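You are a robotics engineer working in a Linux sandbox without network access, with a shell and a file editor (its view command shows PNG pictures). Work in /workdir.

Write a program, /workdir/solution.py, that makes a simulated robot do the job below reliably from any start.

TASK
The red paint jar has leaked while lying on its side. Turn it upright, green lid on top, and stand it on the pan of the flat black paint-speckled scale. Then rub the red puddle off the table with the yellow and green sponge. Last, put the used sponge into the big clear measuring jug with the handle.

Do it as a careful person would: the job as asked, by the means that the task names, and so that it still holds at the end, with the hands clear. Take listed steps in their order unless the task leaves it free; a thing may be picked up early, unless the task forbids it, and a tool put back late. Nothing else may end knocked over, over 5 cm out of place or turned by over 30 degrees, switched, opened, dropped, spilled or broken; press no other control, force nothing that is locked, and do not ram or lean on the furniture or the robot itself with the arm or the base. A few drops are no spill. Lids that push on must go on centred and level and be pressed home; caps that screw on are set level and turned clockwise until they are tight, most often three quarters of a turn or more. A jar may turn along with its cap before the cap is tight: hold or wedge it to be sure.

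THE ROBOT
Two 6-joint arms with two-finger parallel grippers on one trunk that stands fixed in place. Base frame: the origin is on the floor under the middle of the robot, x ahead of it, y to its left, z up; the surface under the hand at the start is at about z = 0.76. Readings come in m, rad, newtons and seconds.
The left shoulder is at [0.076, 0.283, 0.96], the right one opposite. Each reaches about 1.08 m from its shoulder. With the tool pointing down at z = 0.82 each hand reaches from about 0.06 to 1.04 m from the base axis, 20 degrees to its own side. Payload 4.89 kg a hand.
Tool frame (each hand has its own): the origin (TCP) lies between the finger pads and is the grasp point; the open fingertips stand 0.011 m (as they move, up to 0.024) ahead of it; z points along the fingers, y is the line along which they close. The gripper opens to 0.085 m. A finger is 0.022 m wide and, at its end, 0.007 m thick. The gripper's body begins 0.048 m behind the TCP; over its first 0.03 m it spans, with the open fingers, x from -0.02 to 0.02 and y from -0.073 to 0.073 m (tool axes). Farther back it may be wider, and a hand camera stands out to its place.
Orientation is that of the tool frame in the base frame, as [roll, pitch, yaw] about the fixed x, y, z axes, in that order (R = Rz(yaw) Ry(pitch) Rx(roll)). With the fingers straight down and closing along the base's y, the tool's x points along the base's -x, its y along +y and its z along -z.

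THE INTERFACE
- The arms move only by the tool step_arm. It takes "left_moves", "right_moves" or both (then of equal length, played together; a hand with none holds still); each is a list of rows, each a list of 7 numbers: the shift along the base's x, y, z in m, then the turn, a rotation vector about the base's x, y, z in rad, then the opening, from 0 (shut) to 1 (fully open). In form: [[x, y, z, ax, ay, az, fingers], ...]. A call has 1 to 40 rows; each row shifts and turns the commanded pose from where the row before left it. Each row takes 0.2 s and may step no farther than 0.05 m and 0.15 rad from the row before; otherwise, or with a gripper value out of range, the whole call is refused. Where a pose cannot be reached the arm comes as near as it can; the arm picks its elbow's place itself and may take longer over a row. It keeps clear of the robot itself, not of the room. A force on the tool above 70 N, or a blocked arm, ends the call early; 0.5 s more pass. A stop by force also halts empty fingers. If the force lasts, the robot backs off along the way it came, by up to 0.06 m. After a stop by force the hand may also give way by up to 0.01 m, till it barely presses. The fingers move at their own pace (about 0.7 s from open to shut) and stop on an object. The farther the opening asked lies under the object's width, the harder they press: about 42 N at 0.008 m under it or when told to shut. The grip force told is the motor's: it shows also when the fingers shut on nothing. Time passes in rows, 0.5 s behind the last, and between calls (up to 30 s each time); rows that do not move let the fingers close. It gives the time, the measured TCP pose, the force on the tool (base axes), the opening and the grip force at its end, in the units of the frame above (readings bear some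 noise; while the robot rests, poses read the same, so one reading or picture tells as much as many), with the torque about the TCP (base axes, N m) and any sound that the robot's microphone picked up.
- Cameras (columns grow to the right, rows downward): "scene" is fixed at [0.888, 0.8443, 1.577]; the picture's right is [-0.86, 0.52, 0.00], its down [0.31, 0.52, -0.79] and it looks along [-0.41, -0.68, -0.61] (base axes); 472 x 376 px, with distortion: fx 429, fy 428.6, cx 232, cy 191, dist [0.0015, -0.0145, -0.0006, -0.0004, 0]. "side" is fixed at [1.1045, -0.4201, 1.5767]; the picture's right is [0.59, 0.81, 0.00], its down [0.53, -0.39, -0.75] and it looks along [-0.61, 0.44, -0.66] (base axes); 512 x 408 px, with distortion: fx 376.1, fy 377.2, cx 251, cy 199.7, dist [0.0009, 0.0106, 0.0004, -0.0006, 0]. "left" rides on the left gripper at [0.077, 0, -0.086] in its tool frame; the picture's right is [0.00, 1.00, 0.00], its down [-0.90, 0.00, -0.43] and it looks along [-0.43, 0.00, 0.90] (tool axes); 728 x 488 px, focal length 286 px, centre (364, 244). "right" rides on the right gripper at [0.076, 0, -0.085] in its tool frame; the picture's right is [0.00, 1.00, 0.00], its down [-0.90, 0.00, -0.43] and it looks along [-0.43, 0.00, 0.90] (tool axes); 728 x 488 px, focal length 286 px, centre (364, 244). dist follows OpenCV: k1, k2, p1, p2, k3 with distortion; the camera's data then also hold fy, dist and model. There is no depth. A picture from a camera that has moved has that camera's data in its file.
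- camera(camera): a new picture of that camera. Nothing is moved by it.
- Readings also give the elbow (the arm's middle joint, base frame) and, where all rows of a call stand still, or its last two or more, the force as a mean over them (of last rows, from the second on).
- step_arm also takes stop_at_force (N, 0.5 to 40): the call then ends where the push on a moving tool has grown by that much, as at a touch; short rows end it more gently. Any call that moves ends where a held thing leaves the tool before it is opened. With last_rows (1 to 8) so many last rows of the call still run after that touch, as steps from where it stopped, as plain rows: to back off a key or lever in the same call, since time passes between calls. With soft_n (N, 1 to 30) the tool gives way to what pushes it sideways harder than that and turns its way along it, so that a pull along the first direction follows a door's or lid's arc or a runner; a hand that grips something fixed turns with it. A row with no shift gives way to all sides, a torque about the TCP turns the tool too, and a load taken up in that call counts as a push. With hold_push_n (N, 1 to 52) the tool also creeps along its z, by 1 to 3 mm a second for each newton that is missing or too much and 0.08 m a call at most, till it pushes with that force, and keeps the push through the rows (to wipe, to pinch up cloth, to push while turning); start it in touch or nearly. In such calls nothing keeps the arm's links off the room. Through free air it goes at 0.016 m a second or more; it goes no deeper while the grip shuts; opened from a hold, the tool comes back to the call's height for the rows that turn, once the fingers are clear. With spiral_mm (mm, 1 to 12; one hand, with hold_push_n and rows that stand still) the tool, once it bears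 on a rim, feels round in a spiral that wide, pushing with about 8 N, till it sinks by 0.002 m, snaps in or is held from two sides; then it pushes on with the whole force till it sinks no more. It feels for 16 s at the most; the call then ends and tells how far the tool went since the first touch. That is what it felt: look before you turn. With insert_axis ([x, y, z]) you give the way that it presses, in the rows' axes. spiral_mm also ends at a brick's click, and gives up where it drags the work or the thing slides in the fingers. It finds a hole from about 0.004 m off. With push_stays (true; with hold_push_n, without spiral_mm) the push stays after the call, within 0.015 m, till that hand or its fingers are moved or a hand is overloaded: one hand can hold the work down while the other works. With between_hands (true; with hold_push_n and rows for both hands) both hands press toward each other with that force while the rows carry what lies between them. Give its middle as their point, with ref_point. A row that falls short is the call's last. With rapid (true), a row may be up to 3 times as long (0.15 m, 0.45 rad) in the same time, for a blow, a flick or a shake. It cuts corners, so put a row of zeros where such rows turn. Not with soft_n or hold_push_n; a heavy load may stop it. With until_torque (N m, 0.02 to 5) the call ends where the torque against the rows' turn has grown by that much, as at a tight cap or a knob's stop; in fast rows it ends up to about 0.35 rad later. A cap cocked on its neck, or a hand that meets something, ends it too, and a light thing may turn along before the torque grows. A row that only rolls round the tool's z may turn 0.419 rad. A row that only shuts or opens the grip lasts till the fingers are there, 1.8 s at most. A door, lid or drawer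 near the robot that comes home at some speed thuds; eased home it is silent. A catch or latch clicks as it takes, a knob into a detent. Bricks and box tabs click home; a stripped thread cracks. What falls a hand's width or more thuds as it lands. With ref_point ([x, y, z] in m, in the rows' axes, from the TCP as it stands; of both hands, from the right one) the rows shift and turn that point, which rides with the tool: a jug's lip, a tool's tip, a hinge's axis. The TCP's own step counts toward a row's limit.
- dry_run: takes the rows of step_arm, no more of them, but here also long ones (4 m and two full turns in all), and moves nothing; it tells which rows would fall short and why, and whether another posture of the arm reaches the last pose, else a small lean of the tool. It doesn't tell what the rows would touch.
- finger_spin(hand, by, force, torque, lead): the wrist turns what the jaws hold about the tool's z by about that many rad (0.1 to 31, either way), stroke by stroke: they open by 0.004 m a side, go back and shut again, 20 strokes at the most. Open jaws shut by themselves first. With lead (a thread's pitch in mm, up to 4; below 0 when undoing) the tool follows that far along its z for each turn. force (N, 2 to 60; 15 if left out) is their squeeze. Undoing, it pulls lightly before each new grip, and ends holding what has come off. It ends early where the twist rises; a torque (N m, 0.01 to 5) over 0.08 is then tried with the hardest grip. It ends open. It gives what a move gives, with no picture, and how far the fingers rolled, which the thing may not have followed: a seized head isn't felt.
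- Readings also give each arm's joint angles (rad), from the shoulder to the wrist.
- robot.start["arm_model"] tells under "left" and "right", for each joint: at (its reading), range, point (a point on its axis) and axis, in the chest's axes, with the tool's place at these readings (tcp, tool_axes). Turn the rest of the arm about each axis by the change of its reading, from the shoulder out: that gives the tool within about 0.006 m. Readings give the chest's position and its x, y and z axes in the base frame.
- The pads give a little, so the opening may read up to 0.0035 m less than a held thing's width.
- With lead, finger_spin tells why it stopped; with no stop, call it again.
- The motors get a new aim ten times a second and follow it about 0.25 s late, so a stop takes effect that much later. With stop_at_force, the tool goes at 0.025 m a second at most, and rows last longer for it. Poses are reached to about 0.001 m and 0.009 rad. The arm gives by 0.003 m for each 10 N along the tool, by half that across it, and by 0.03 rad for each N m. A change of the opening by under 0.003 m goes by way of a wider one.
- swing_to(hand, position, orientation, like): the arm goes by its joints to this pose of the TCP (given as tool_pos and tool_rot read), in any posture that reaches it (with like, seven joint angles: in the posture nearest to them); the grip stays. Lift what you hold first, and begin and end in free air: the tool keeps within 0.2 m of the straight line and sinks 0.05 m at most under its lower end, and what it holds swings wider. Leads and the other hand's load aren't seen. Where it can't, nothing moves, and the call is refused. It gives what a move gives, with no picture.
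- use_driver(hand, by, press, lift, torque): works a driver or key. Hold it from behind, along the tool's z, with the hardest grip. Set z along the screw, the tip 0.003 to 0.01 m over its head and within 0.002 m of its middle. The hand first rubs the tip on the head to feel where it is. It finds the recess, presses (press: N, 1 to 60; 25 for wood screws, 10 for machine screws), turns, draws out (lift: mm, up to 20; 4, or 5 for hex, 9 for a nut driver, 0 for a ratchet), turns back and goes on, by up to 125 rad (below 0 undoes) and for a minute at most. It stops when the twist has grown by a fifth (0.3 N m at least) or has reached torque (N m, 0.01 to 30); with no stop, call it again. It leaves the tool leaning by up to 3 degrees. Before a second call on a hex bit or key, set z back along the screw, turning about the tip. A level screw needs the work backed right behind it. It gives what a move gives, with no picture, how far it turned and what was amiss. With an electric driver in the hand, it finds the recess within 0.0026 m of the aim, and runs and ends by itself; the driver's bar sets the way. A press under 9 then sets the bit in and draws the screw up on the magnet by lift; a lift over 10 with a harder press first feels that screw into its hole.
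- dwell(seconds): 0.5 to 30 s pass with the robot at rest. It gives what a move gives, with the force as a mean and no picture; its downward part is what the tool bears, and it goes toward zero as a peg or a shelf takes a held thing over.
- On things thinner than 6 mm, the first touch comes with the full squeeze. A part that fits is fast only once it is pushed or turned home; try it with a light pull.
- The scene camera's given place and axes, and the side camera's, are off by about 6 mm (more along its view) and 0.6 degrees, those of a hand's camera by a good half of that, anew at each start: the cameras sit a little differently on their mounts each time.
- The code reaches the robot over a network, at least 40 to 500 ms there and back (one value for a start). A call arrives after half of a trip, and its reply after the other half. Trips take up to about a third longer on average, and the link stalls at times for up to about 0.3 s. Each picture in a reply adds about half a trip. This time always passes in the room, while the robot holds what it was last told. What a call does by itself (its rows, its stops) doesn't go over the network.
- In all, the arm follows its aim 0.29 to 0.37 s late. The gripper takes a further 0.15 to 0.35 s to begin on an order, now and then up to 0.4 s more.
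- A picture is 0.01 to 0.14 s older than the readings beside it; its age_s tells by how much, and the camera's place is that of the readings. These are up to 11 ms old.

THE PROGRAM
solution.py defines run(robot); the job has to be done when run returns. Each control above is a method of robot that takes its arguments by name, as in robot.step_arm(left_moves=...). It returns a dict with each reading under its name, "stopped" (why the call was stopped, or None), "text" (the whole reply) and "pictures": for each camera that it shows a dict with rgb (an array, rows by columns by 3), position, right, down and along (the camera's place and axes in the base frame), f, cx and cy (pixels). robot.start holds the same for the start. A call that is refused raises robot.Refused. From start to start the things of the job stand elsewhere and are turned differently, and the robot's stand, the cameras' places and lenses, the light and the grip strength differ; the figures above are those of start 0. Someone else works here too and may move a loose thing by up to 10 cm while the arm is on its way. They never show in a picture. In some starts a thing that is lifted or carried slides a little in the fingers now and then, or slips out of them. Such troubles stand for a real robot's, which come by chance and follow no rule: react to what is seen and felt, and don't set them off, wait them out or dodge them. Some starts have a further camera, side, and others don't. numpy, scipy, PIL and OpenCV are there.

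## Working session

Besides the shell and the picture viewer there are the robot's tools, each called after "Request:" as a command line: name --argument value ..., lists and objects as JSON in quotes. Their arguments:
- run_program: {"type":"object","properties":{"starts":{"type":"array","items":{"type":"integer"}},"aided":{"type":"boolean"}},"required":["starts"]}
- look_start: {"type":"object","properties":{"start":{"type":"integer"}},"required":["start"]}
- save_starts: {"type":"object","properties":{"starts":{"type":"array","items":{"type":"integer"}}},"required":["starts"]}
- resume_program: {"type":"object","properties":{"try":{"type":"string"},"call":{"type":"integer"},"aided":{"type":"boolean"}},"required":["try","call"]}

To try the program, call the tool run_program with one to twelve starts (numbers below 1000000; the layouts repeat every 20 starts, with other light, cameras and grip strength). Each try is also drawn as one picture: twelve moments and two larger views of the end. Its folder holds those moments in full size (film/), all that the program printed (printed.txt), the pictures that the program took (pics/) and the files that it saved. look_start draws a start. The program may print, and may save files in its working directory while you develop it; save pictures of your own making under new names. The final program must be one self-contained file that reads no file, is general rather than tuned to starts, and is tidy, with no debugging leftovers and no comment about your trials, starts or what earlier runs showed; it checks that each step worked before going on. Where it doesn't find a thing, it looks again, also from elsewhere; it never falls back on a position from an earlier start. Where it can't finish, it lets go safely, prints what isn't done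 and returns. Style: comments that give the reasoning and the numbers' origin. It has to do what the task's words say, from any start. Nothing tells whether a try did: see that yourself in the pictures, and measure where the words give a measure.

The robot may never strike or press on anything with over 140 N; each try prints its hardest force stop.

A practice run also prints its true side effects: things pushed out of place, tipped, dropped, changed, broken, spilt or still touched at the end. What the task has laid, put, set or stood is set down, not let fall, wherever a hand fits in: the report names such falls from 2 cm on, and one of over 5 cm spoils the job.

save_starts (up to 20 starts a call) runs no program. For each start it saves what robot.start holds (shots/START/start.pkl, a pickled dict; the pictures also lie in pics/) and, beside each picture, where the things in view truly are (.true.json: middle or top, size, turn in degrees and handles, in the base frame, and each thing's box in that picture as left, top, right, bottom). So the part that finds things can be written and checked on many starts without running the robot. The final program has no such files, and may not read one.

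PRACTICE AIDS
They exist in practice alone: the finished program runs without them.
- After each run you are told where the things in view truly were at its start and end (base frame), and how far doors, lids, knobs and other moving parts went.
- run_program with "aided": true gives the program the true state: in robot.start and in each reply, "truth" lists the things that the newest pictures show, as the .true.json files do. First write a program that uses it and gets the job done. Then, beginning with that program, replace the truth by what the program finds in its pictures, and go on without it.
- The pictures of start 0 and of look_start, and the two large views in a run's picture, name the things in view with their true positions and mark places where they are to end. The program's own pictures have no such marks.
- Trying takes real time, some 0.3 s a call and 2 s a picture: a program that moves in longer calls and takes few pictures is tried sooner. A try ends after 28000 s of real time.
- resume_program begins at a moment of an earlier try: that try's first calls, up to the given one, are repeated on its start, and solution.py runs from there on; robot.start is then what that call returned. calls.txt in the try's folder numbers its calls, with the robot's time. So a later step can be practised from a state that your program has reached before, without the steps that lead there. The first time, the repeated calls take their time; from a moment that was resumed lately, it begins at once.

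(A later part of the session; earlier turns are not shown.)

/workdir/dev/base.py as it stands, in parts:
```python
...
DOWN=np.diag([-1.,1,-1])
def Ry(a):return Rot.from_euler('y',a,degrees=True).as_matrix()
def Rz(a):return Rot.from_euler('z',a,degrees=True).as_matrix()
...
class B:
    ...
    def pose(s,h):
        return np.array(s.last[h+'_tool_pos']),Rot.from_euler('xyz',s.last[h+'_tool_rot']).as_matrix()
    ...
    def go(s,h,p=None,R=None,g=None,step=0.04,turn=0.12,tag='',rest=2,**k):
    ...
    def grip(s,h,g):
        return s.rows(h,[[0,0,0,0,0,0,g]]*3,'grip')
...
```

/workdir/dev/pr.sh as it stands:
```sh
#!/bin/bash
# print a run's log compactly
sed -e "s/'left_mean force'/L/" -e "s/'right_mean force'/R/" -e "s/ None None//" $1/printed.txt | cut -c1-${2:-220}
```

View /workdir/dev/v.png

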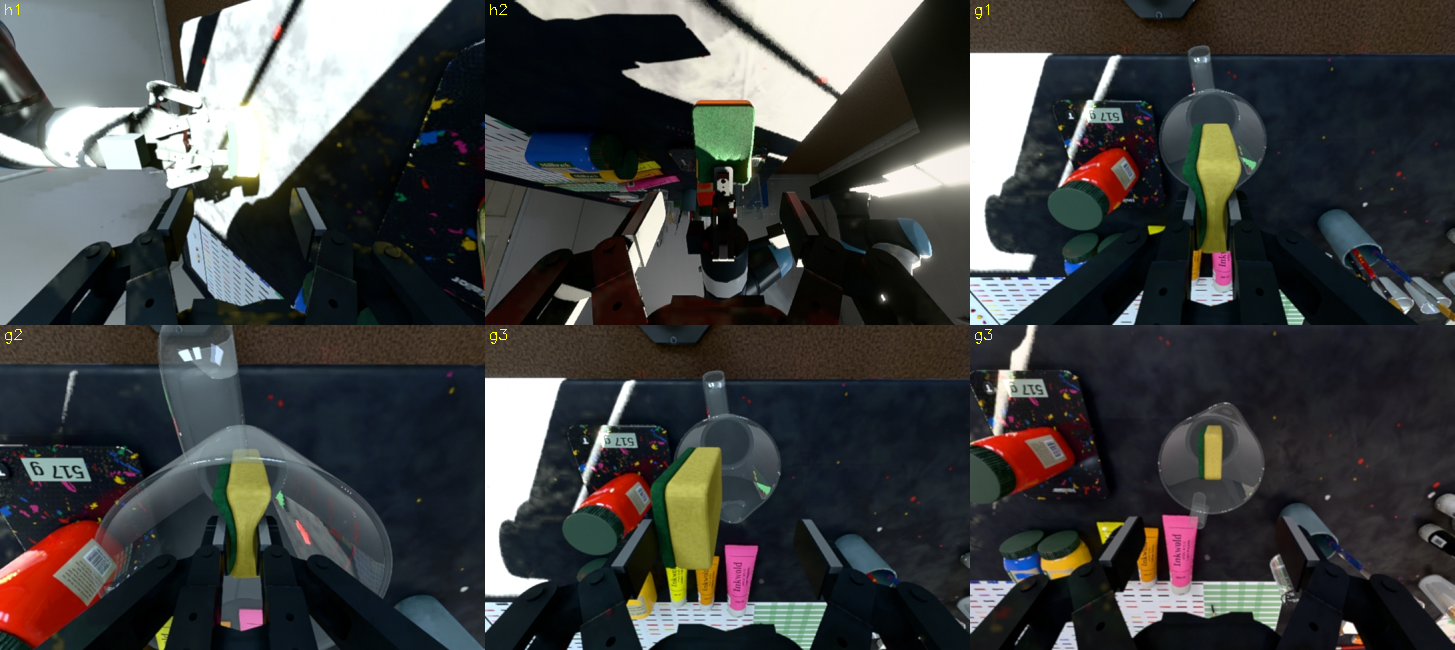

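```bash
cd /workdir; for s in 1 2 3; do echo == $s; dev/pr.sh runs/007_start$s 260 | sed -e 's/{L: \[[^]]*\], //' | grep -A16 '^tilt' | grep -v -e blue -e 'pan' | cut -c1-190 ; done
```

```text
== 1
tilt t 52.4 r [ 0.8607 -0.143   0.8091] err [-0.3  0.5  1.1] [-0.1  0.1  0.1] F [-0.6, 0.6, -0.7] T [-0.01, -0.04, -0.01] w 0.0854 0.0  R: [-0.37, -0.23, 0.06]}
grip t 55.0 r [ 0.8607 -0.143   0.8104] err [-0.3  0.5  2.4] [-0.  -0.1 -0.1] F [1.5, 0.0, 3.0] T [0.01, -0.05, 0.02] w 0.0749 23.7  R: [0.06, -0.02, 1.98]}
carry t 56.7 r [ 0.8607 -0.1427  0.8282] err [-0.3  0.8  0.2] [-0.1  0.1 -0.2] F [0.6, 1.2, -3.6] T [-0.02, 0.05, 0.0] w 0.0742 22.6  R: [-0.11, -0.24, -4.12]}
carry t 59.3 r [ 0.7818 -0.1423  0.8724] err [ 0.8  1.2 -0.6] [-0.1  0.1  0. ] F [-0.7, 0.5, -5.0] T [0.01, -0.02, 0.01] w 0.0734 21.0  R: [-0.33, -0.03, -4.75]}
carry t 62.6 r [ 0.7199 -0.1429  0.8725] err [-1.1  0.6 -0.5] [-0.1 -0.1  0.2] F [0.5, -0.9, -5.7] T [-0.02, -0.02, 0.02] w 0.0734 21.2  R: [-0.12, 0.02, -5.06]}
carry t 65.6 r [ 0.6172 -0.0008  0.8657] err [-0.8 -0.8  0.7] [-0.1 -0.1  0.2] F [0.0, 0.2, -3.9] T [-0.16, -0.06, -0.03] w 0.0734 20.7  R: [-0.64, 0.27, -5.06]}
carry t 67.7 r [0.6166 0.0894 0.8588] err [-1.4  0.4 -1.2] [-0.1  0.   0.2] F [0.1, -0.9, -4.7] T [-0.13, -0.02, -0.04] w 0.0731 20.6  R: [-0.34, 0.69, -0.27]}
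     red paint jar [0.61, 0.106, 0.842] 18.0 1 
down t 69.2 r [0.6171 0.0889 0.8582] err [0. 0. 0.] [0. 0. 0.] F [0.3, -0.9, -3.6] T [-0.02, 0.02, -0.02] w 0.0731 20.6 stopped in row 3 (right hand): the force on the tool changed by as muc
 t 70.6 r [0.617  0.0892 0.8583] err [-0.1  0.3  0.1] [-0.  -0.1 -0. ] F [-0.5, -0.9, -4.9] T [-0.09, 0.04, 0.0] w 0.0731 20.3  R: [-0.2, -0.32, -3.84]}
grip t 72.3 r [0.617  0.0892 0.8583] err [-0.1  0.3  0.1] [-0.  -0.1 -0. ] F [-0.5, 0.6, 0.5] T [0.01, 0.0, 0.01] w 0.0854 0.1  R: [0.05, 0.13, -0.9]}
 t 75.1 r [0.6467 0.0101 0.9444] err [-0.   0.8  1.4] [ 0.  -0.2 -0.1] F [-0.3, 0.3, 0.0] T [0.04, 0.03, 0.02] w 0.0854 0.0  R: [0.02, -0.31, 0.38]}
     red paint jar [0.611, 0.106, 0.841] 18.0 0 
== 2
tilt t 52.1 r [ 0.8599 -0.1933  0.8088] err [-1.1  0.2  0.8] [0.1 0.  0.1] F [0.6, -0.3, -0.1] T [-0.01, 0.03, -0.03] w 0.0853 0.0  R: [0.17, -0.11, 0.52]}
grip t 54.6 r [ 0.8592 -0.1935  0.8101] err [-1.8  0.   2.1] [-0.1 -0.1  0.2] F [-0.4, -1.0, 3.2] T [-0.02, -0.03, 0.02] w 0.0773 19.6  R: [-0.3, -0.13, 1.98]}
carry t 57.0 r [ 0.86   -0.1932  0.8289] err [-1.   0.3  0.9] [0.2 0.1 0. ] F [-0.4, -0.1, -3.2] T [-0.01, 0.09, -0.02] w 0.0746 19.8  R: [-0.11, -0.2, -4.05]}
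carry t 59.6 r [ 0.7802 -0.1929  0.873 ] err [-0.8  0.6  0. ] [ 0.1 -0.1  0.1] F [0.6, -0.2, -5.0] T [0.0, -0.02, 0.03] w 0.0741 18.3  R: [-0.93, -0.02, -5.01]}
carry t 63.0 r [ 0.7199 -0.1929  0.8739] err [-1.1  0.6  0.9] [-0.1  0.1  0.3] F [0.4, -0.8, -5.4] T [-0.01, -0.01, 0.02] w 0.0741 18.4  R: [-0.07, 0.0, -5.08]}
carry t 66.0 r [ 0.6179 -0.051   0.8684] err [-0.1 -1.   3.4] [-0.  -0.2 -0.1] F [0.8, -0.3, 3.7] T [-0.04, 0.07, -0.03] w 0.0741 18.2  R: [1.31, -0.44, 3.13]}
carry t 68.2 r [0.6175 0.039  0.8638] err [-0.5 -0.   3.8] [0.3 0.2 0.2] F [0.3, -2.6, 4.0] T [-0.1, 0.28, 0.04] w 0.0737 16.8  R: [0.26, -1.06, 4.11]}
     red paint jar [0.612, 0.055, 0.841] 20.0 0 
down t 69.6 r [0.6174 0.039  0.8631] err [0. 0. 0.] [0. 0. 0.] F [-0.9, 0.1, -2.9] T [0.03, -0.12, 0.03] w 0.0737 17.0 stopped in row 3 (right hand): the force on the tool changed by as much
 t 71.0 r [0.6172 0.0388 0.8634] err [-0.2 -0.2  0.3] [-0.4 -0.4  0.1] F [-0.2, -0.7, -3.5] T [-0.08, 0.04, 0.01] w 0.0737 16.5  R: [-0.01, -0.09, -3.59]}
grip t 72.8 r [0.6172 0.0388 0.8634] err [-0.2 -0.2  0.3] [-0.4 -0.4  0.1] F [-0.3, 0.9, -0.4] T [-0.02, 0.01, 0.0] w 0.0852 0.0  R: [0.0, -0.13, -0.69]}
 t 75.7 r [ 0.647  -0.0414  0.9474] err [ 0.  -0.2  0.1] [-0.4 -0.4  0.1] F [1.0, -0.9, 0.2] T [0.0, -0.02, 0.01] w 0.0852 0.1  R: [-0.33, -0.25, 0.0]}
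     red paint jar [0.611, 0.055, 0.841] 20.0 0 
== 3
tilt t 57.1 r [ 0.9101 -0.1433  0.8087] err [-0.9  0.2  0.7] [-0.1  0.1  0.1] F [-0.5, -1.5, -0.1] T [-0.03, 0.04, 0.0] w 0.0851 0.2  R: [-0.36, -1.46, 1.1]}
grip t 59.7 r [ 0.9097 -0.1426  0.8095] err [-1.3  0.9  1.5] [-0.3 -0.   0.4] F [-0.8, -1.3, 3.3] T [-0.08, 0.04, 0.05] w 0.0756 32.2  R: [0.04, -0.73, 2.18]}
carry t 61.6 r [ 0.91   -0.1426  0.8283] err [-1.   0.9  0.3] [-0.3  0.1  0.3] F [0.7, -0.2, -3.7] T [-0.02, 0.09, 0.02] w 0.0749 29.3  R: [-0.29, 0.27, -4.35]}
carry t 64.3 r [ 0.83   -0.1417  0.8722] err [-1.   1.8 -0.8] [0.1 0.1 0.2] F [0.4, -0.2, -4.4] T [0.0, -0.01, -0.02] w 0.0745 28.0  R: [-0.84, 0.09, -4.88]}
carry t 67.8 r [ 0.77   -0.1432  0.8726] err [-1.   0.3 -0.4] [ 0.  -0.   0.3] F [0.4, 0.8, -6.0] T [0.03, 0.04, -0.05] w 0.0745 27.8  R: [-0.32, 0.02, -4.78]}
carry t 70.9 r [ 0.6685 -0.0007  0.8655] err [ 0.5 -0.7  0.5] [-0.2 -0.1  0.1] F [0.2, -0.6, -1.5] T [-0.13, -0.1, 0.02] w 0.0745 27.7  R: [-0.26, -0.18, -2.2]}
carry t 73.3 r [0.6671 0.0894 0.8647] err [-0.9  0.4  4.7] [0.2 0.6 0.3] F [-0.3, -2.4, 4.2] T [-0.13, 0.34, 0.03] w 0.0736 32.9  R: [-0.05, -1.26, 4.55]}
     red paint jar [0.663, 0.104, 0.842] 20.0 3 
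down t 75.1 r [0.6666 0.0894 0.8638] err [0. 0. 0.] [0. 0. 0.] F [0.2, -0.6, -4.0] T [-0.02, 0.0, -0.02] w 0.0736 32.9 stopped in row 3 (right hand): the force on the tool changed by as much
 t 76.6 r [0.6667 0.0893 0.8642] err [ 0.1 -0.1  0.4] [-0.  -0.   0.1] F [0.4, 0.6, -6.4] T [-0.08, -0.03, -0.01] w 0.0736 32.6  R: [0.1, -0.36, -5.18]}
grip t 78.5 r [0.6667 0.0893 0.8641] err [ 0.1 -0.1  0.3] [-0.  -0.   0.1] F [-1.0, 0.0, 0.1] T [0.0, -0.01, -0.02] w 0.0851 0.1  R: [0.18, 0.12, -0.87]}
 t 81.5 r [0.6974 0.0086 0.9475] err [ 1.3 -0.9 -0.8] [-0.  -0.   0.1] F [0.3, 0.1, 0.3] T [0.03, -0.01, 0.02] w 0.0851 0.0  R: [-0.18, 0.0, 0.14]}
     red paint jar [0.662, 0.104, 0.841] 21.0 0 
```

```bash
cd /workdir; for s in 1 2 3; do dev/pr.sh runs/007_start$s 260 | grep -A2 '^push2' | grep -v push2; done; cat dev/base.py > solution.py; cat >> solution.py <<'E'
def unit(a): return np.array([np.cos(np.radians(a)),np.sin(np.radians(a)),0])
def run(robot):
    b=B(robot);h='right'
    def rel(tag):
        t=[t for t in b.last['truth'] if t['name']=='red paint jar']
        if t:
            p,R=b.pose(h);print('      ',tag,t[0]['centre'],t[0]['yaw'],t[0]['tilt'],'in tool',((np.array(t[0]['centre'])-p)@R*1000).round(1))
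    c=np.array(b.T['red paint jar']['centre']);yaw=0
    v=unit(yaw+90);u=unit(yaw);Z=np.array([0,0,1.])
    R=Rz(yaw)@Ry(-20)@DOWN;g=c+0.002*u
    b.go(h,g-0.007*v+0.11*Z,R)
    b.go(h,g-0.007*v+0.037*Z,R,step=0.01,tag='groove');rel('')
    b.go(h,g-0.060*v+0.037*Z,R,step=0.005,tag='push1');rel('')
    b.go(h,g-0.048*v+0.037*Z,R,step=0.005,tag='back');rel('')
    c=np.array([t for t in b.last['truth'] if t['name']=='red paint jar'][0]['centre'])
    g=c+0.012*Z-0.002*u
    b.go(h,g,Rz(yaw)@Ry(-45)@DOWN,step=0.005,turn=0.08,tag='tilt');rel('')
    b.grip(h,0);rel('')
    pan=np.array(b.T['paint scale pan']['top'])
    for p,R,k in [(g+0.02*Z,Rz(yaw)@Ry(-45)@DOWN,0.007),(g-0.04*u+0.045*Z,Rz(yaw)@Ry(-22)@DOWN,0.015),(g-0.08*u+0.065*Z,Rz(yaw)@DOWN,0.015),(g-0.14*u+0.065*Z,Rz(-70)@DOWN,0.015),(g-0.14*u+0.075*Z,Rz(-70)@Ry(22)@DOWN,0.015),(g-0.14*u+0.075*Z,Rz(-70)@Ry(45)@DOWN,0.015),([pan[0],pan[1]-0.011,0.88],None,0.02),(None,None,1),(None,None,1)]:
        b.go(h,p,R,step=k,tag='carry');rel('')
E
```

```text
     red paint jar [0.873, -0.139, 0.796] 105.0 90 
     blue paint jar [0.864, -0.011, 0.796] 90.0 90 
     red paint jar [0.874, -0.184, 0.796] 108.0 90 
     blue paint jar [0.864, -0.061, 0.796] 90.0 90 
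     red paint jar [0.923, -0.138, 0.796] 109.0 90 
     blue paint jar [0.914, -0.011, 0.796] 90.0 90 
```

Request:
run_program --starts '[2]' --aided true

```text
start 2: the program ran to its end; ended at 36 s after 15 calls; force stops 0; side effects: jar red is still touched; picture: runs/008_start2/film.png
truly, at the start (base frame, m): red paint jar middle [0.863, -0.139, 0.796], turned 90.0 degrees; paint scale pan top [0.618, 0.05, 0.778], turned -90.0 degrees; sponge middle [0.498, -0.169, 0.776]; measuring jug middle [0.509, 0.233, 0.832], turned -172.0 degrees; paint scale tare button middle [0.514, -0.005, 0.779], slid to -0.0 (shut 0.0, open 0.002)
truly, at the end (base frame, m): red paint jar middle [0.614, 0.054, 0.876], turned 21.0 degrees; paint scale pan top [0.618, 0.05, 0.778], turned -90.0 degrees; sponge middle [0.498, -0.169, 0.776]; measuring jug middle [0.509, 0.233, 0.832], turned -172.0 degrees; paint jar lid middle [0.611, 0.05, 0.932], turned 21.0 degrees; paint scale middle [0.6, 0.05, 0.769], turned -90.0 degrees; paint scale tare button middle [0.514, -0.005, 0.779], slid to -0.0 (shut 0.0, open 0.002); paint jar lid middle [0.81, 0.015, 0.796], turned 90.0 degrees; paint jar lid middle [0.809, -0.061, 0.796], turned 90.0 degrees; yellow paint jar middle [0.865, 0.015, 0.796], turned 90.0 degrees; lemon paint tube middle [0.851, 0.111, 0.773], turned -91.0 degrees; blue paint jar middle [0.864, -0.061, 0.796], turned 90.0 degrees; ochre paint tube middle [0.866, 0.183, 0.773], turned -92.0 degrees; lemon tube lid middle [0.928, 0.109, 0.783], turned to -0.0 degrees (shut 0.0, open 150.0); magenta paint tube middle [0.852, 0.265, 0.777], turned -92.0 degrees; ochre tube lid middle [0.943, 0.18, 0.783], turned to -0.0 degrees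 (shut 0.0, open 150.0)
truly, parts that move: paint scale tare button slides from 0 (shut) to 2 (open) mm: -0 at the start, -0 to -0 on the way, -0 at the end; lemon tube lid turns from 0 (shut) to 150 (open) degrees: -0 at the start, -0 to -0 on the way, -0 at the end; ochre tube lid turns from 0 (shut) to 150 (open) degrees: -0 at the start, -0 to -0 on the way, -0 at the end
y t 17.7 r [ 0.8657 -0.1822  0.8273] err [ 0.7  0.8 -0.7] [ 0.1 -0.1  0.2] F [-0.1, 0.0, -5.4] T [-0.03, -0.02, -0.01] w 0.0749 19.1  {'left_mean force': [0.15, -0.04, -0.05], 'right_mean force': [-0.18, -0.03, -4.79]}
        [0.868, -0.182, 0.814] 97.0 90 in tool [ 7.8  0.2 11. ]
carry t 19.6 r [ 0.8257 -0.1827  0.854 ] err [0.7 0.3 1. ] [ 0.3 -0.   0. ] F [0.9, -0.2, -4.5] T [-0.01, 0.02, -0.01] w 0.0749 19.3  {'left_mean force': [-0.06, 0.27, -0.01], 'right_mean force': [-0.6, 0.23, -5.5]}
        [0.823, -0.183, 0.841] 96.0 67 in tool [ 7.4 -0.4 11. ]
carry t 21.6 r [ 0.7854 -0.1821  0.8729] err [ 0.4  0.9 -0.1] [0.  0.  0.1] F [0.1, -0.2, -4.4] T [-0.01, -0.02, -0.01] w 0.0749 19.4  {'left_mean force': [0.0, 0.02, 0.34], 'right_mean force': [-0.55, -0.16, -4.95]}
        [0.778, -0.182, 0.862] 95.0 45 in tool [ 7.4  0.1 10.9]
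carry t 25.0 r [ 0.725  -0.1822  0.873 ] err [0.  0.8 0. ] [-0.2 -0.   0.1] F [0.6, -1.3, -5.0] T [0.0, 0.02, 0.02] w 0.074 17.8  {'left_mean force': [0.15, 0.24, -0.03], 'right_mean force': [-0.08, 0.19, -5.12]}
        [0.723, -0.175, 0.86] 24.0 43 in tool [ 7.5  0.6 13. ]
carry t 27.0 r [ 0.7252 -0.1824  0.8835] err [0.2 0.6 0.5] [-0.2 -0.3  0.1] F [0.0, -0.1, -4.5] T [0.0, -0.01, 0.0] w 0.074 17.9  {'left_mean force': [0.07, 0.08, 0.07], 'right_mean force': [-0.14, 0.17, -5.08]}
        [0.721, -0.171, 0.874] 23.0 21 in tool [ 7.8 -0.1 13.3]
carry t 29.0 r [ 0.7256 -0.1828  0.8832] err [0.6 0.2 0.2] [-0.1 -0.2 -0.3] F [-0.6, 1.4, -4.3] T [-0.11, -0.02, 0.04] w 0.074 17.7  {'left_mean force': [0.22, -0.21, 0.15], 'right_mean force': [-0.26, 0.54, -5.01]}
        [0.721, -0.169, 0.879] 21.0 5 in tool [ 7.4  0.3 13.2]
carry t 32.8 r [0.6186 0.0402 0.8802] err [0.6 1.2 0.2] [-0.2 -0.1 -0.2] F [-0.1, -0.3, -4.5] T [-0.09, -0.03, -0.01] w 0.074 18.0  {'left_mean force': [0.05, -0.17, 0.01], 'right_mean force': [-0.1, 0.44, -5.06]}
        [0.614, 0.054, 0.876] 21.0 5 in tool [ 7.4  0.3 13.2]
carry t 34.1 r [0.6187 0.0402 0.8803] err [0.7 1.2 0.3] [-0.2 -0.1 -0.2] F [-0.7, -0.5, -5.8] T [-0.09, 0.0, 0.01] w 0.074 17.3  {'left_mean force': [0.06, -0.08, 0.24], 'right_mean force': [-0.17, -0.13, -5.2]}
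        [0.614, 0.054, 0.876] 21.0 5 in tool [ 7.3  0.3 13.3]
carry t 35.5 r [0.6187 0.0402 0.8803] err [0.7 1.2 0.3] [-0.2 -0.1 -0.2] F [0.1, -0.5, -5.4] T [-0.07, -0.01, 0.03] w 0.074 17.4  {'left_mean force': [0.02, -0.24, -0.05], 'right_mean force': [-0.04, 0.11, -5.0]}
        [0.614, 0.054, 0.876] 21.0 5 in tool [ 7.3  0.3 13.3]
```

```bash
cd /workdir; dev/pr.sh $(ls -d runs/* | tail -1) 260 | sed -e 's/{L: \[[^]]*\], //' | cut -c1-190
```

```text
 t 3.6 r [ 0.8654 -0.1458  0.9055] err [ 0.4  0.2 -0.5] [0.1 0.1 0.2] F [-0.6, -0.4, 0.8] T [0.03, 0.05, 0.0] w 0.0854 0.0  R: [1.08, 0.21, 0.04]}
groove t 6.3 r [ 0.8656 -0.1457  0.8327] err [ 0.6  0.3 -0.3] [0.1 0.1 0.2] F [-0.1, 0.3, -0.3] T [0.03, -0.01, -0.02] w 0.0854 0.1  R: [0.15, 0.05, -0.04]}
        [0.863, -0.139, 0.796] 90.0 90 in tool [14.9  6.7 33.6]
push1 t 9.7 r [ 0.8653 -0.1982  0.8339] err [0.3 0.8 0.9] [0.4 0.1 0.2] F [-0.1, 1.5, 3.6] T [0.15, 0.04, 0.0] w 0.0854 0.3  R: [-0.46, 2.14, 2.96]}
        [0.867, -0.183, 0.796] 99.0 90 in tool [11.3 14.9 36.3]
back t 11.5 r [ 0.8651 -0.1862  0.8324] err [ 0.1  0.8 -0.6] [-0.   0.1  0.2] F [-0.7, 1.1, 0.2] T [0.03, 0.01, 0.03] w 0.0854 0.0  R: [-0.13, 0.11, -0.16]}
        [0.867, -0.183, 0.796] 99.0 90 in tool [10.6  3.2 34.9]
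tilt t 13.9 r [ 0.8646 -0.1821  0.808 ] err [-0.4  0.9  0. ] [ 0.1 -0.   0.1] F [-0.2, 0.1, -0.6] T [0.03, -0.02, -0.02] w 0.0854 0.1  R: [0.07, -0.27, 0.5]}
        [0.867, -0.183, 0.796] 99.0 90 in tool [ 6.8 -0.9 10.2]
grip t 15.9 r [ 0.8647 -0.1819  0.809 ] err [-0.3  1.1  1. ] [ 0.1 -0.1  0.2] F [0.8, -0.5, 2.0] T [-0.02, 0.05, -0.02] w 0.0753 20.1  R: [0.48, 0.11, 1.78]}
        [0.867, -0.182, 0.796] 97.0 90 in tool [ 7.6 -0.1 10.8]
carry t 17.7 r [ 0.8657 -0.1822  0.8273] err [ 0.7  0.8 -0.7] [ 0.1 -0.1  0.2] F [-0.1, 0.0, -5.4] T [-0.03, -0.02, -0.01] w 0.0749 19.1  R: [-0.18, -0.03, -4.79]}
        [0.868, -0.182, 0.814] 97.0 90 in tool [ 7.8  0.2 11. ]
carry t 19.6 r [ 0.8257 -0.1827  0.854 ] err [0.7 0.3 1. ] [ 0.3 -0.   0. ] F [0.9, -0.2, -4.5] T [-0.01, 0.02, -0.01] w 0.0749 19.3  R: [-0.6, 0.23, -5.5]}
        [0.823, -0.183, 0.841] 96.0 67 in tool [ 7.4 -0.4 11. ]
carry t 21.6 r [ 0.7854 -0.1821  0.8729] err [ 0.4  0.9 -0.1] [0.  0.  0.1] F [0.1, -0.2, -4.4] T [-0.01, -0.02, -0.01] w 0.0749 19.4  R: [-0.55, -0.16, -4.95]}
        [0.778, -0.182, 0.862] 95.0 45 in tool [ 7.4  0.1 10.9]
carry t 25.0 r [ 0.725  -0.1822  0.873 ] err [0.  0.8 0. ] [-0.2 -0.   0.1] F [0.6, -1.3, -5.0] T [0.0, 0.02, 0.02] w 0.074 17.8  R: [-0.08, 0.19, -5.12]}
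        [0.723, -0.175, 0.86] 24.0 43 in tool [ 7.5  0.6 13. ]
carry t 27.0 r [ 0.7252 -0.1824  0.8835] err [0.2 0.6 0.5] [-0.2 -0.3  0.1] F [0.0, -0.1, -4.5] T [0.0, -0.01, 0.0] w 0.074 17.9  R: [-0.14, 0.17, -5.08]}
        [0.721, -0.171, 0.874] 23.0 21 in tool [ 7.8 -0.1 13.3]
carry t 29.0 r [ 0.7256 -0.1828  0.8832] err [0.6 0.2 0.2] [-0.1 -0.2 -0.3] F [-0.6, 1.4, -4.3] T [-0.11, -0.02, 0.04] w 0.074 17.7  R: [-0.26, 0.54, -5.01]}
        [0.721, -0.169, 0.879] 21.0 5 in tool [ 7.4  0.3 13.2]
carry t 32.8 r [0.6186 0.0402 0.8802] err [0.6 1.2 0.2] [-0.2 -0.1 -0.2] F [-0.1, -0.3, -4.5] T [-0.09, -0.03, -0.01] w 0.074 18.0  R: [-0.1, 0.44, -5.06]}
        [0.614, 0.054, 0.876] 21.0 5 in tool [ 7.4  0.3 13.2]
carry t 34.1 r [0.6187 0.0402 0.8803] err [0.7 1.2 0.3] [-0.2 -0.1 -0.2] F [-0.7, -0.5, -5.8] T [-0.09, 0.0, 0.01] w 0.074 17.3  R: [-0.17, -0.13, -5.2]}
        [0.614, 0.054, 0.876] 21.0 5 in tool [ 7.3  0.3 13.3]
carry t 35.5 r [0.6187 0.0402 0.8803] err [0.7 1.2 0.3] [-0.2 -0.1 -0.2] F [0.1, -0.5, -5.4] T [-0.07, -0.01, 0.03] w 0.074 17.4  R: [-0.04, 0.11, -5.0]}
        [0.614, 0.054, 0.876] 21.0 5 in tool [ 7.3  0.3 13.3]
```

```bash
cd /workdir; ls; ls dev runs; cat dev/base.py; cat dev/aided.py
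```

```text
dev
pics
runs
shots
solution.py
start0
dev:
aided.py
base.py
k1.py
kin.py
m0.png
m1.png
m2.png
m3.png
m4.png
m5.png
m6.png
mont.py
pr.sh
summ.py
tile.py
v.png
v2.png
v3.png

runs:
002_start0
003_start0
004_start0
005_start0
007_start1
007_start2
007_start3
008_start2
import numpy as np, cv2, pickle
from scipy.spatial.transform import Rotation as Rot
np.set_printoptions(precision=4,suppress=True)
DOWN=np.diag([-1.,1,-1])
def Ry(a):return Rot.from_euler('y',a,degrees=True).as_matrix()
def Rz(a):return Rot.from_euler('z',a,degrees=True).as_matrix()
def Rx(a):return Rot.from_euler('x',a,degrees=True).as_matrix()
class B:
    def __init__(s,robot):
        s.r=robot;s.last=robot.start;s.g={h:min(1,robot.start[h+'_gripper_width']/0.085) for h in('left','right')};s.n=0
        s.cmd={h:s.pose(h) for h in s.g};s.T={}
        s.tr(robot.start)
    def tr(s,r):
        for t in r.get('truth') or []: s.T[t['name']+('%.2f'%t['centre'][1] if t['name']=='paint jar lid' else '')]=t
    def pose(s,h):
        return np.array(s.last[h+'_tool_pos']),Rot.from_euler('xyz',s.last[h+'_tool_rot']).as_matrix()
    def show(s,h,tag=''):
        l=s.last;p,R=s.pose(h)
        print(tag,'t',l['t'],h[0],p,'err',((p-s.cmd[h][0])*1000).round(1),np.degrees(Rot.from_matrix(R@s.cmd[h][1].T).as_rotvec()).round(1),'F',l[h+'_ft_force'],'T',l[h+'_ft_torque'],'w',l[h+'_gripper_width'],l[h+'_gripper_force'],l['stopped'] or '',{k:v for k,v in l.items() if 'sound' in k or 'mean' in k} or '')
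    def go(s,h,p=None,R=None,g=None,step=0.04,turn=0.12,tag='',rest=2,**k):
        p0,R0=s.cmd[h]
        p=p0 if p is None else np.array(p,float);R=R0 if R is None else R
        if g is not None:s.g[h]=g
        rv=Rot.from_matrix(R@R0.T).as_rotvec();d=p-p0
        n=int(max(1,np.ceil(np.linalg.norm(d)/step),np.ceil(np.linalg.norm(rv)/turn)))
        rows=[[*map(float,d/n),*map(float,rv/n),s.g[h]]]*n+[[0,0,0,0,0,0,s.g[h]]]*rest
        s.cmd[h]=(p,R)
        while rows:
            s.last=s.r.step_arm(**{h+'_moves':rows[:40]},**k);rows=rows[40:]
            if s.last['stopped']:s.cmd[h]=s.pose(h);break
        s.show(h,tag)
        return s.last
    def by(s,h,d,**k): return s.go(h,s.cmd[h][0]+d,**k)
    def rows(s,h,rows,tag='',**k):
        p,R=s.cmd[h]
        for r in rows: p=p+r[:3];R=Rot.from_rotvec(r[3:6]).as_matrix()@R
        s.cmd[h]=(p,R)
        s.last=s.r.step_arm(**{h+'_moves':[[float(x) for x in r] for r in rows]},**k);s.g[h]=rows[-1][6];s.show(h,tag);return s.last
    def grip(s,h,g):
        return s.rows(h,[[0,0,0,0,0,0,g]]*3,'grip')
    def pic(s,c,name,show=()):
        r=s.r.camera(camera=c);p=r['pictures'][c];s.tr(r)
        pickle.dump({**p,'truth':r.get('truth'),'read':{k:v for k,v in s.last.items() if k!='pictures'}},open(name+'.pkl','wb'))
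        cv2.imwrite(name+'.png',p['rgb'][...,::-1])
        for t in r.get('truth') or []:
            if any(w in t['name'] for w in show): print('    ',t['name'],t.get('centre'),t.get('yaw'),t.get('tilt'),t.get('corners',''))
        return p
def unit(a): return np.array([np.cos(np.radians(a)),np.sin(np.radians(a)),0])
def look(b,h,pt,d,yaw=0,tilt=0,name='x',show=(),side=0):
    R=Rz(yaw)@Ry(-tilt)@Rx(side)@DOWN
    b.go(h,np.array(pt)-d*R[:,2],R,rest=3,tag=name);return b.pic(h,name,show)
def lost(r): return r['stopped'] and 'left the tool' in r['stopped']
def run(robot):
    b=B(robot);h='right';L='left'
    r=robot.dry_run(right_moves=[[0.2,0,0,0,0,0,1],[0.6,0,0,0,0,0,1]]);print(r)
    b.go(L,[0.5,0.42,1.15],DOWN);
    look(b,h,[0.62,-0.15,0.76],0.34,0,0,'r0',('red','sponge','pan','jug'))
    look(b,h,[0.68,0.0,0.76],0.28,60,15,'r1')
    look(b,h,[0.66,0.0,0.76],0.28,-60,-15,'r2')
    look(b,h,[0.72,-0.02,0.76],0.26,0,20,'r3',('red','sponge','pan','jug'))
    b.go(h,[0.5,-0.3,1.1],DOWN)
    look(b,L,[0.66,0.16,0.76],0.32,-60,15,'l1')
    look(b,L,[0.64,0.16,0.76],0.32,60,-15,'l2')
    look(b,L,[0.72,0.2,0.76],0.34,0,20,'l3')
    look(b,L,[0.58,0.40,0.76],0.36,0,0,'l0',('red','sponge','pan','jug'))
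    c=np.array(b.T['red paint jar']['centre'])
    look(b,h,c,0.16,0,10,'j0',('red',))
    c=np.array(b.T['red paint jar']['centre']);yaw=b.T['red paint jar']['yaw']-90
    look(b,h,c,0.08,yaw,15,'j1',('red',))
    c=np.array(b.T['red paint jar']['centre']);yaw=b.T['red paint jar']['yaw']-90
    v=unit(yaw+90);u=unit(yaw);Z=np.array([0,0,1.])
    R=Rz(yaw)@Ry(-20)@DOWN;g=c+0.002*u
    b.go(h,g-0.007*v+0.055*Z,R,step=0.015)
    b.go(h,g-0.007*v+0.037*Z,R,step=0.005,tag='groove')
    b.go(h,g-0.025*v+0.035*Z,R,step=0.004,tag='push1')
    b.go(h,g-0.060*v+0.022*Z,R,step=0.005,tag='push2');b.pic(h,'j2',('red','blue'))
    g=g-0.0545*v+0.012*Z-0.004*u
    b.go(h,g,Rz(yaw)@Ry(-45)@DOWN,step=0.005,turn=0.08,tag='tilt')
    b.grip(h,0)
    pan=np.array(b.T['paint scale pan']['top'])
    ok=True
    for p,R,k in [(g+0.02*Z,Rz(yaw)@Ry(-45)@DOWN,0.007),(g-0.08*u+0.065*Z,Rz(yaw)@DOWN,0.015),(g-0.14*u+0.065*Z,Rz(-70)@DOWN,0.015),([pan[0],pan[1]-0.1,0.865],Rz(-70)@Ry(45)@DOWN,0.02),([pan[0],pan[1]-0.011,0.86],None,0.02)]:
        if lost(b.go(h,p,R,step=k,tag='carry')):ok=False;break
    b.pic(h,'j3',('red','blue','pan'))
    if ok:
        b.by(h,[0,0,-0.035],step=0.002,stop_at_force=4,tag='down');b.go(h)
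    b.grip(h,1)
    b.by(h,-0.12*b.cmd[h][1][:,2],step=0.015);b.pic(h,'j4',('red','blue','pan'))
    b.by(h,[0,-0.05,0.05])
    pud=pan+[-0.0164,-0.37,-0.018]
    look(b,h,pud,0.22,0,0,'p0',('sponge',))
    for i,d in enumerate((0.2,0.10)):
        S=b.T['sponge'];c=np.array(S['centre']);k=np.array(S['corners'])[:,:2]
        e=[k[1]-k[0],k[2]-k[1]];e.sort(key=np.linalg.norm);yaw=np.degrees(np.arctan2(e[1][1],e[1][0]));yaw=(yaw+90)%180-90
        look(b,h,c,d,yaw if i else 0,0,'s%d'%i,('sponge',))
    S=b.T['sponge'];c=np.array(S['centre'])
    b.go(h,[c[0],c[1],0.790],step=0.015)
    b.grip(h,0.45)
    if lost(b.by(h,[0,0,0.04],step=0.01,tag='lift')): b.pic(h,'lost',('sponge',));return
    b.pic(h,'s2',('sponge',))
    if lost(b.go(h,[pud[0],pud[1],0.81],DOWN,step=0.02)): b.pic(h,'lost',('sponge',));return
    b.by(h,[0,0,-0.03],step=0.002,stop_at_force=3,tag='touch');g=b.g[h]
    rows=[[0,0.0125,0,0,0,0,g]]*5+([[0,-0.025,0,0,0,0,g]]*5+[[0,0.025,0,0,0,0,g]]*5)*3
    for i in range(2):
        r=b.rows(h,rows if i==0 else rows[5:],hold_push_n=7,tag='wipe')
    b.cmd[h]=b.pose(h)
    if lost(b.by(h,[0,0,0.05],tag='lift')): b.pic(h,'lost',('sponge',));return
    look(b,h,pud+[0.07,0,0],0.14,0,0,'p1',('sponge',))
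    RR=Rx(45)@Rz(90)@DOWN;RL=Rx(-45)@DOWN
    if lost(b.go(h,[pan[0]-0.03,pan[1]-0.26,0.86],RR,tag='offer')): b.pic(h,'lost',('sponge',));return
    b.pic(h,'h0',('sponge',))
    c=np.array(b.T['sponge']['centre']);end=c-0.045*RL[:,2]
    b.go(L,end-0.25*RL[:,2],RL,g=0.75);b.go(L,end-0.10*RL[:,2]);b.pic(L,'h1',('sponge',))
    b.go(L,end-0.001*RL[:,2],RL,step=0.01)
    b.grip(L,0.12);b.grip(h,0.9)
    b.by(h,-0.10*RR[:,2],step=0.015);b.pic(h,'h2',('sponge',))
    if lost(b.go(L,[end[0],end[1]+0.08,1.04],DOWN)): b.pic(L,'lost',('sponge',));return
    def jug():
        t=b.T['measuring jug'];return np.array(t['centre'])-0.0145*unit(t['yaw'])
    j=jug()
    if lost(b.go(L,[j[0]+0.03,j[1]-0.10,1.06],DOWN,rest=3)): b.pic(L,'lost',('sponge',));return
    b.pic(L,'g0',('jug','sponge'));j=jug()
    if lost(b.go(L,[j[0],j[1],1.02],DOWN,rest=3)): b.pic(L,'lost',('sponge',));return
    b.pic(L,'g1',('jug','sponge'));j=jug()
    b.go(L,[j[0],j[1],1.02],DOWN)
    b.go(L,[j[0],j[1],0.90],DOWN,step=0.015)
    b.go(L,[j[0],j[1],0.873],DOWN,step=0.003,stop_at_force=2.5,tag='in');b.pic(L,'g2',('jug','sponge'))
    b.grip(L,0.43)
    b.by(L,[0,0,0.02],step=0.004);b.grip(L,0.55)
    b.go(L,[j[0],j[1],1.02],DOWN,step=0.015);b.grip(L,1);b.pic(L,'g3',('jug','sponge'))
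```

```bash
cd /workdir; cat dev/tile.py dev/pr.sh; cat dev/kin.py; ls shots/0 shots/0/pics runs/007_start1 | head -120; cat shots/0/pics/*side*.true.json
```

```text
import cv2,numpy as np,sys,glob
# tile.py out cols width files...
out,cols,w=sys.argv[1],int(sys.argv[2]),int(sys.argv[3]);ims=[]
h=int(w*488/728)
for f in sys.argv[4:]:
    im=cv2.imread(f);s=min(w/im.shape[1],h/im.shape[0]);im=cv2.resize(im,None,fx=s,fy=s,interpolation=cv2.INTER_AREA)
    t=np.zeros((h,w,3),np.uint8);t[:min(h,im.shape[0]),:min(w,im.shape[1])]=im[:h,:w]
    cv2.putText(t,'/'.join(f.split('/')[-1:])[:-4],(3,14),0,0.5,(0,255,255),1);ims.append(t)
while len(ims)%cols:ims.append(np.zeros_like(ims[0]))
cv2.imwrite(out,np.vstack([np.hstack(ims[i:i+cols]) for i in range(0,len(ims),cols)]))
#!/bin/bash
# print a run's log compactly
sed -e "s/'left_mean force'/L/" -e "s/'right_mean force'/R/" -e "s/ None None//" $1/printed.txt | cut -c1-${2:-220}
import numpy as np, pickle
from scipy.spatial.transform import Rotation as Rot
class Arm:
    def __init__(s, st, side):
        m=st['arm_model'][side]
        s.idx=[0,1,3,4,5,6]
        s.at=np.array(m['at'])[s.idx]; s.rng=np.array(m['range'])[s.idx]
        s.pt=np.array(m['point'])[s.idx]+[0,0,0.96]; s.ax=np.array(m['axis'])[s.idx]
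        s.ax/=np.linalg.norm(s.ax,axis=1)[:,None]
        s.tcp=np.array(m['tcp'])+[0,0,0.96]; s.R=np.array(m['tool_axes']).T
    def fk(s,q):
        R=np.eye(3);t=np.zeros(3);P=[];A=[]
        for i in range(6):
            P.append(R@s.pt[i]+t);A.append(R@s.ax[i])
            Ri=Rot.from_rotvec(s.ax[i]*(q[i]-s.at[i])).as_matrix()
            t=R@(s.pt[i]-Ri@s.pt[i])+t;R=R@Ri
        return R@s.tcp+t,R@s.R,np.array(P),np.array(A)
    def ik(s,p,R,q,it=60):
        q=q.copy()
        for _ in range(it):
            pp,RR,P,A=s.fk(q)
            e=np.r_[p-pp,0.3*Rot.from_matrix(R@RR.T).as_rotvec()]
            if np.linalg.norm(e)<1e-4:break
            J=np.vstack([np.cross(A,pp-P).T,0.3*A.T])
            d=J.T@np.linalg.solve(J@J.T+1e-4*np.eye(6),e)
            d*=min(1,0.3/np.abs(d).max())
            q=np.clip(q+d,s.rng[:,0],s.rng[:,1])
        return q,np.linalg.norm(e)
    def go(s,q,p,R,n=20):
        p0,R0,_,_=s.fk(q); rv=Rot.from_matrix(R@R0.T).as_rotvec(); w=0
        for k in range(1,n+1):
            q,e=s.ik(p0+(p-p0)*k/n,Rot.from_rotvec(rv*k/n).as_matrix()@R0,q); w=max(w,e)
        return q,w
DOWN=np.diag([-1.,1,-1])
def Ry(a):return Rot.from_euler('y',a,degrees=True).as_matrix()
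def Rz(a):return Rot.from_euler('z',a,degrees=True).as_matrix()
def Rx(a):return Rot.from_euler('x',a,degrees=True).as_matrix()
runs/007_start1:
calls.txt
film
film.png
g0.pkl
g0.png
g1.pkl
g1.png
g2.pkl
g2.png
g3.pkl
g3.png
h0.pkl
h0.png
h1.pkl
h1.png
h2.pkl
h2.png
j0.pkl
j0.png
j1.pkl
j1.png
j2.pkl
j2.png
j3.pkl
j3.png
j4.pkl
j4.png
l0.pkl
l0.png
l1.pkl
l1.png
l2.pkl
l2.png
l3.pkl
l3.png
p0.pkl
p0.png
p1.pkl
p1.png
pics
printed.txt
r0.pkl
r0.png
r1.pkl
r1.png
r2.pkl
r2.png
r3.pkl
r3.png
s0.pkl
s0.png
s1.pkl
s1.png
s2.pkl
s2.png
solution.py

shots/0:
pics
start.pkl

shots/0/pics:
000_left.json
000_left.png
000_left.true.json
000_right.json
000_right.png
000_right.true.json
000_scene.json
000_scene.png
000_scene.true.json
000_side.json
000_side.png
000_side.true.json
{"time_s": 0.0, "things": [{"name": "red paint jar", "centre": [0.813, -0.088, 0.796], "size": [0.074, 0.072, 0.126], "yaw": 90.0, "tilt": 90, "foot_top_z": [0.76, 0.832], "box": [272, 314, 328, 375]}, {"name": "paint scale pan", "top": [0.568, 0.1, 0.778], "size": [0.146, 0.14], "yaw": -90.0}, {"name": "sponge", "centre": [0.522, -0.084, 0.776], "corners": [[0.487, -0.125, 0.789], [0.547, -0.132, 0.763], [0.557, -0.043, 0.763], [0.497, -0.036, 0.763]], "top_z": 0.792, "box": [206, 245, 246, 279]}, {"name": "measuring jug", "centre": [0.524, 0.498, 0.832], "size": [0.173, 0.12, 0.145], "yaw": -166.0, "tilt": 0, "foot_top_z": [0.76, 0.905], "handles": [[0.446, 0.479, 0.84]], "box": [347, 143, 403, 198]}, {"name": "narrow flat brush", "centre": [0.696, 0.548, 0.865], "size": [0.011, 0.011, 0.2], "yaw": -40.0, "tilt": 170, "foot_top_z": [0.765, 0.964], "box": [427, 155, 435, 189]}, {"name": "wide flat brush", "centre": [0.705, 0.598, 0.865], "size": [0.016, 0.011, 0.2], "yaw": -160.0, "tilt": 170, "foot_top_z":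 [0.765, 0.964], "box": [434, 148, 456, 192]}, {"name": "detail brush", "centre": [0.744, 0.565, 0.865], "size": [0.011, 0.011, 0.2], "yaw": 80.0, "tilt": 170, "foot_top_z": [0.765, 0.964], "box": [441, 164, 464, 193]}]}
```

```bash
cd /workdir; python dev/tile.py dev/v.png 3 640 runs/007_start1/{r0,r1,r3,j0,j1,j2,j4,p0,p1,s0,s1,s2}.png
```

```text
(no output)
```

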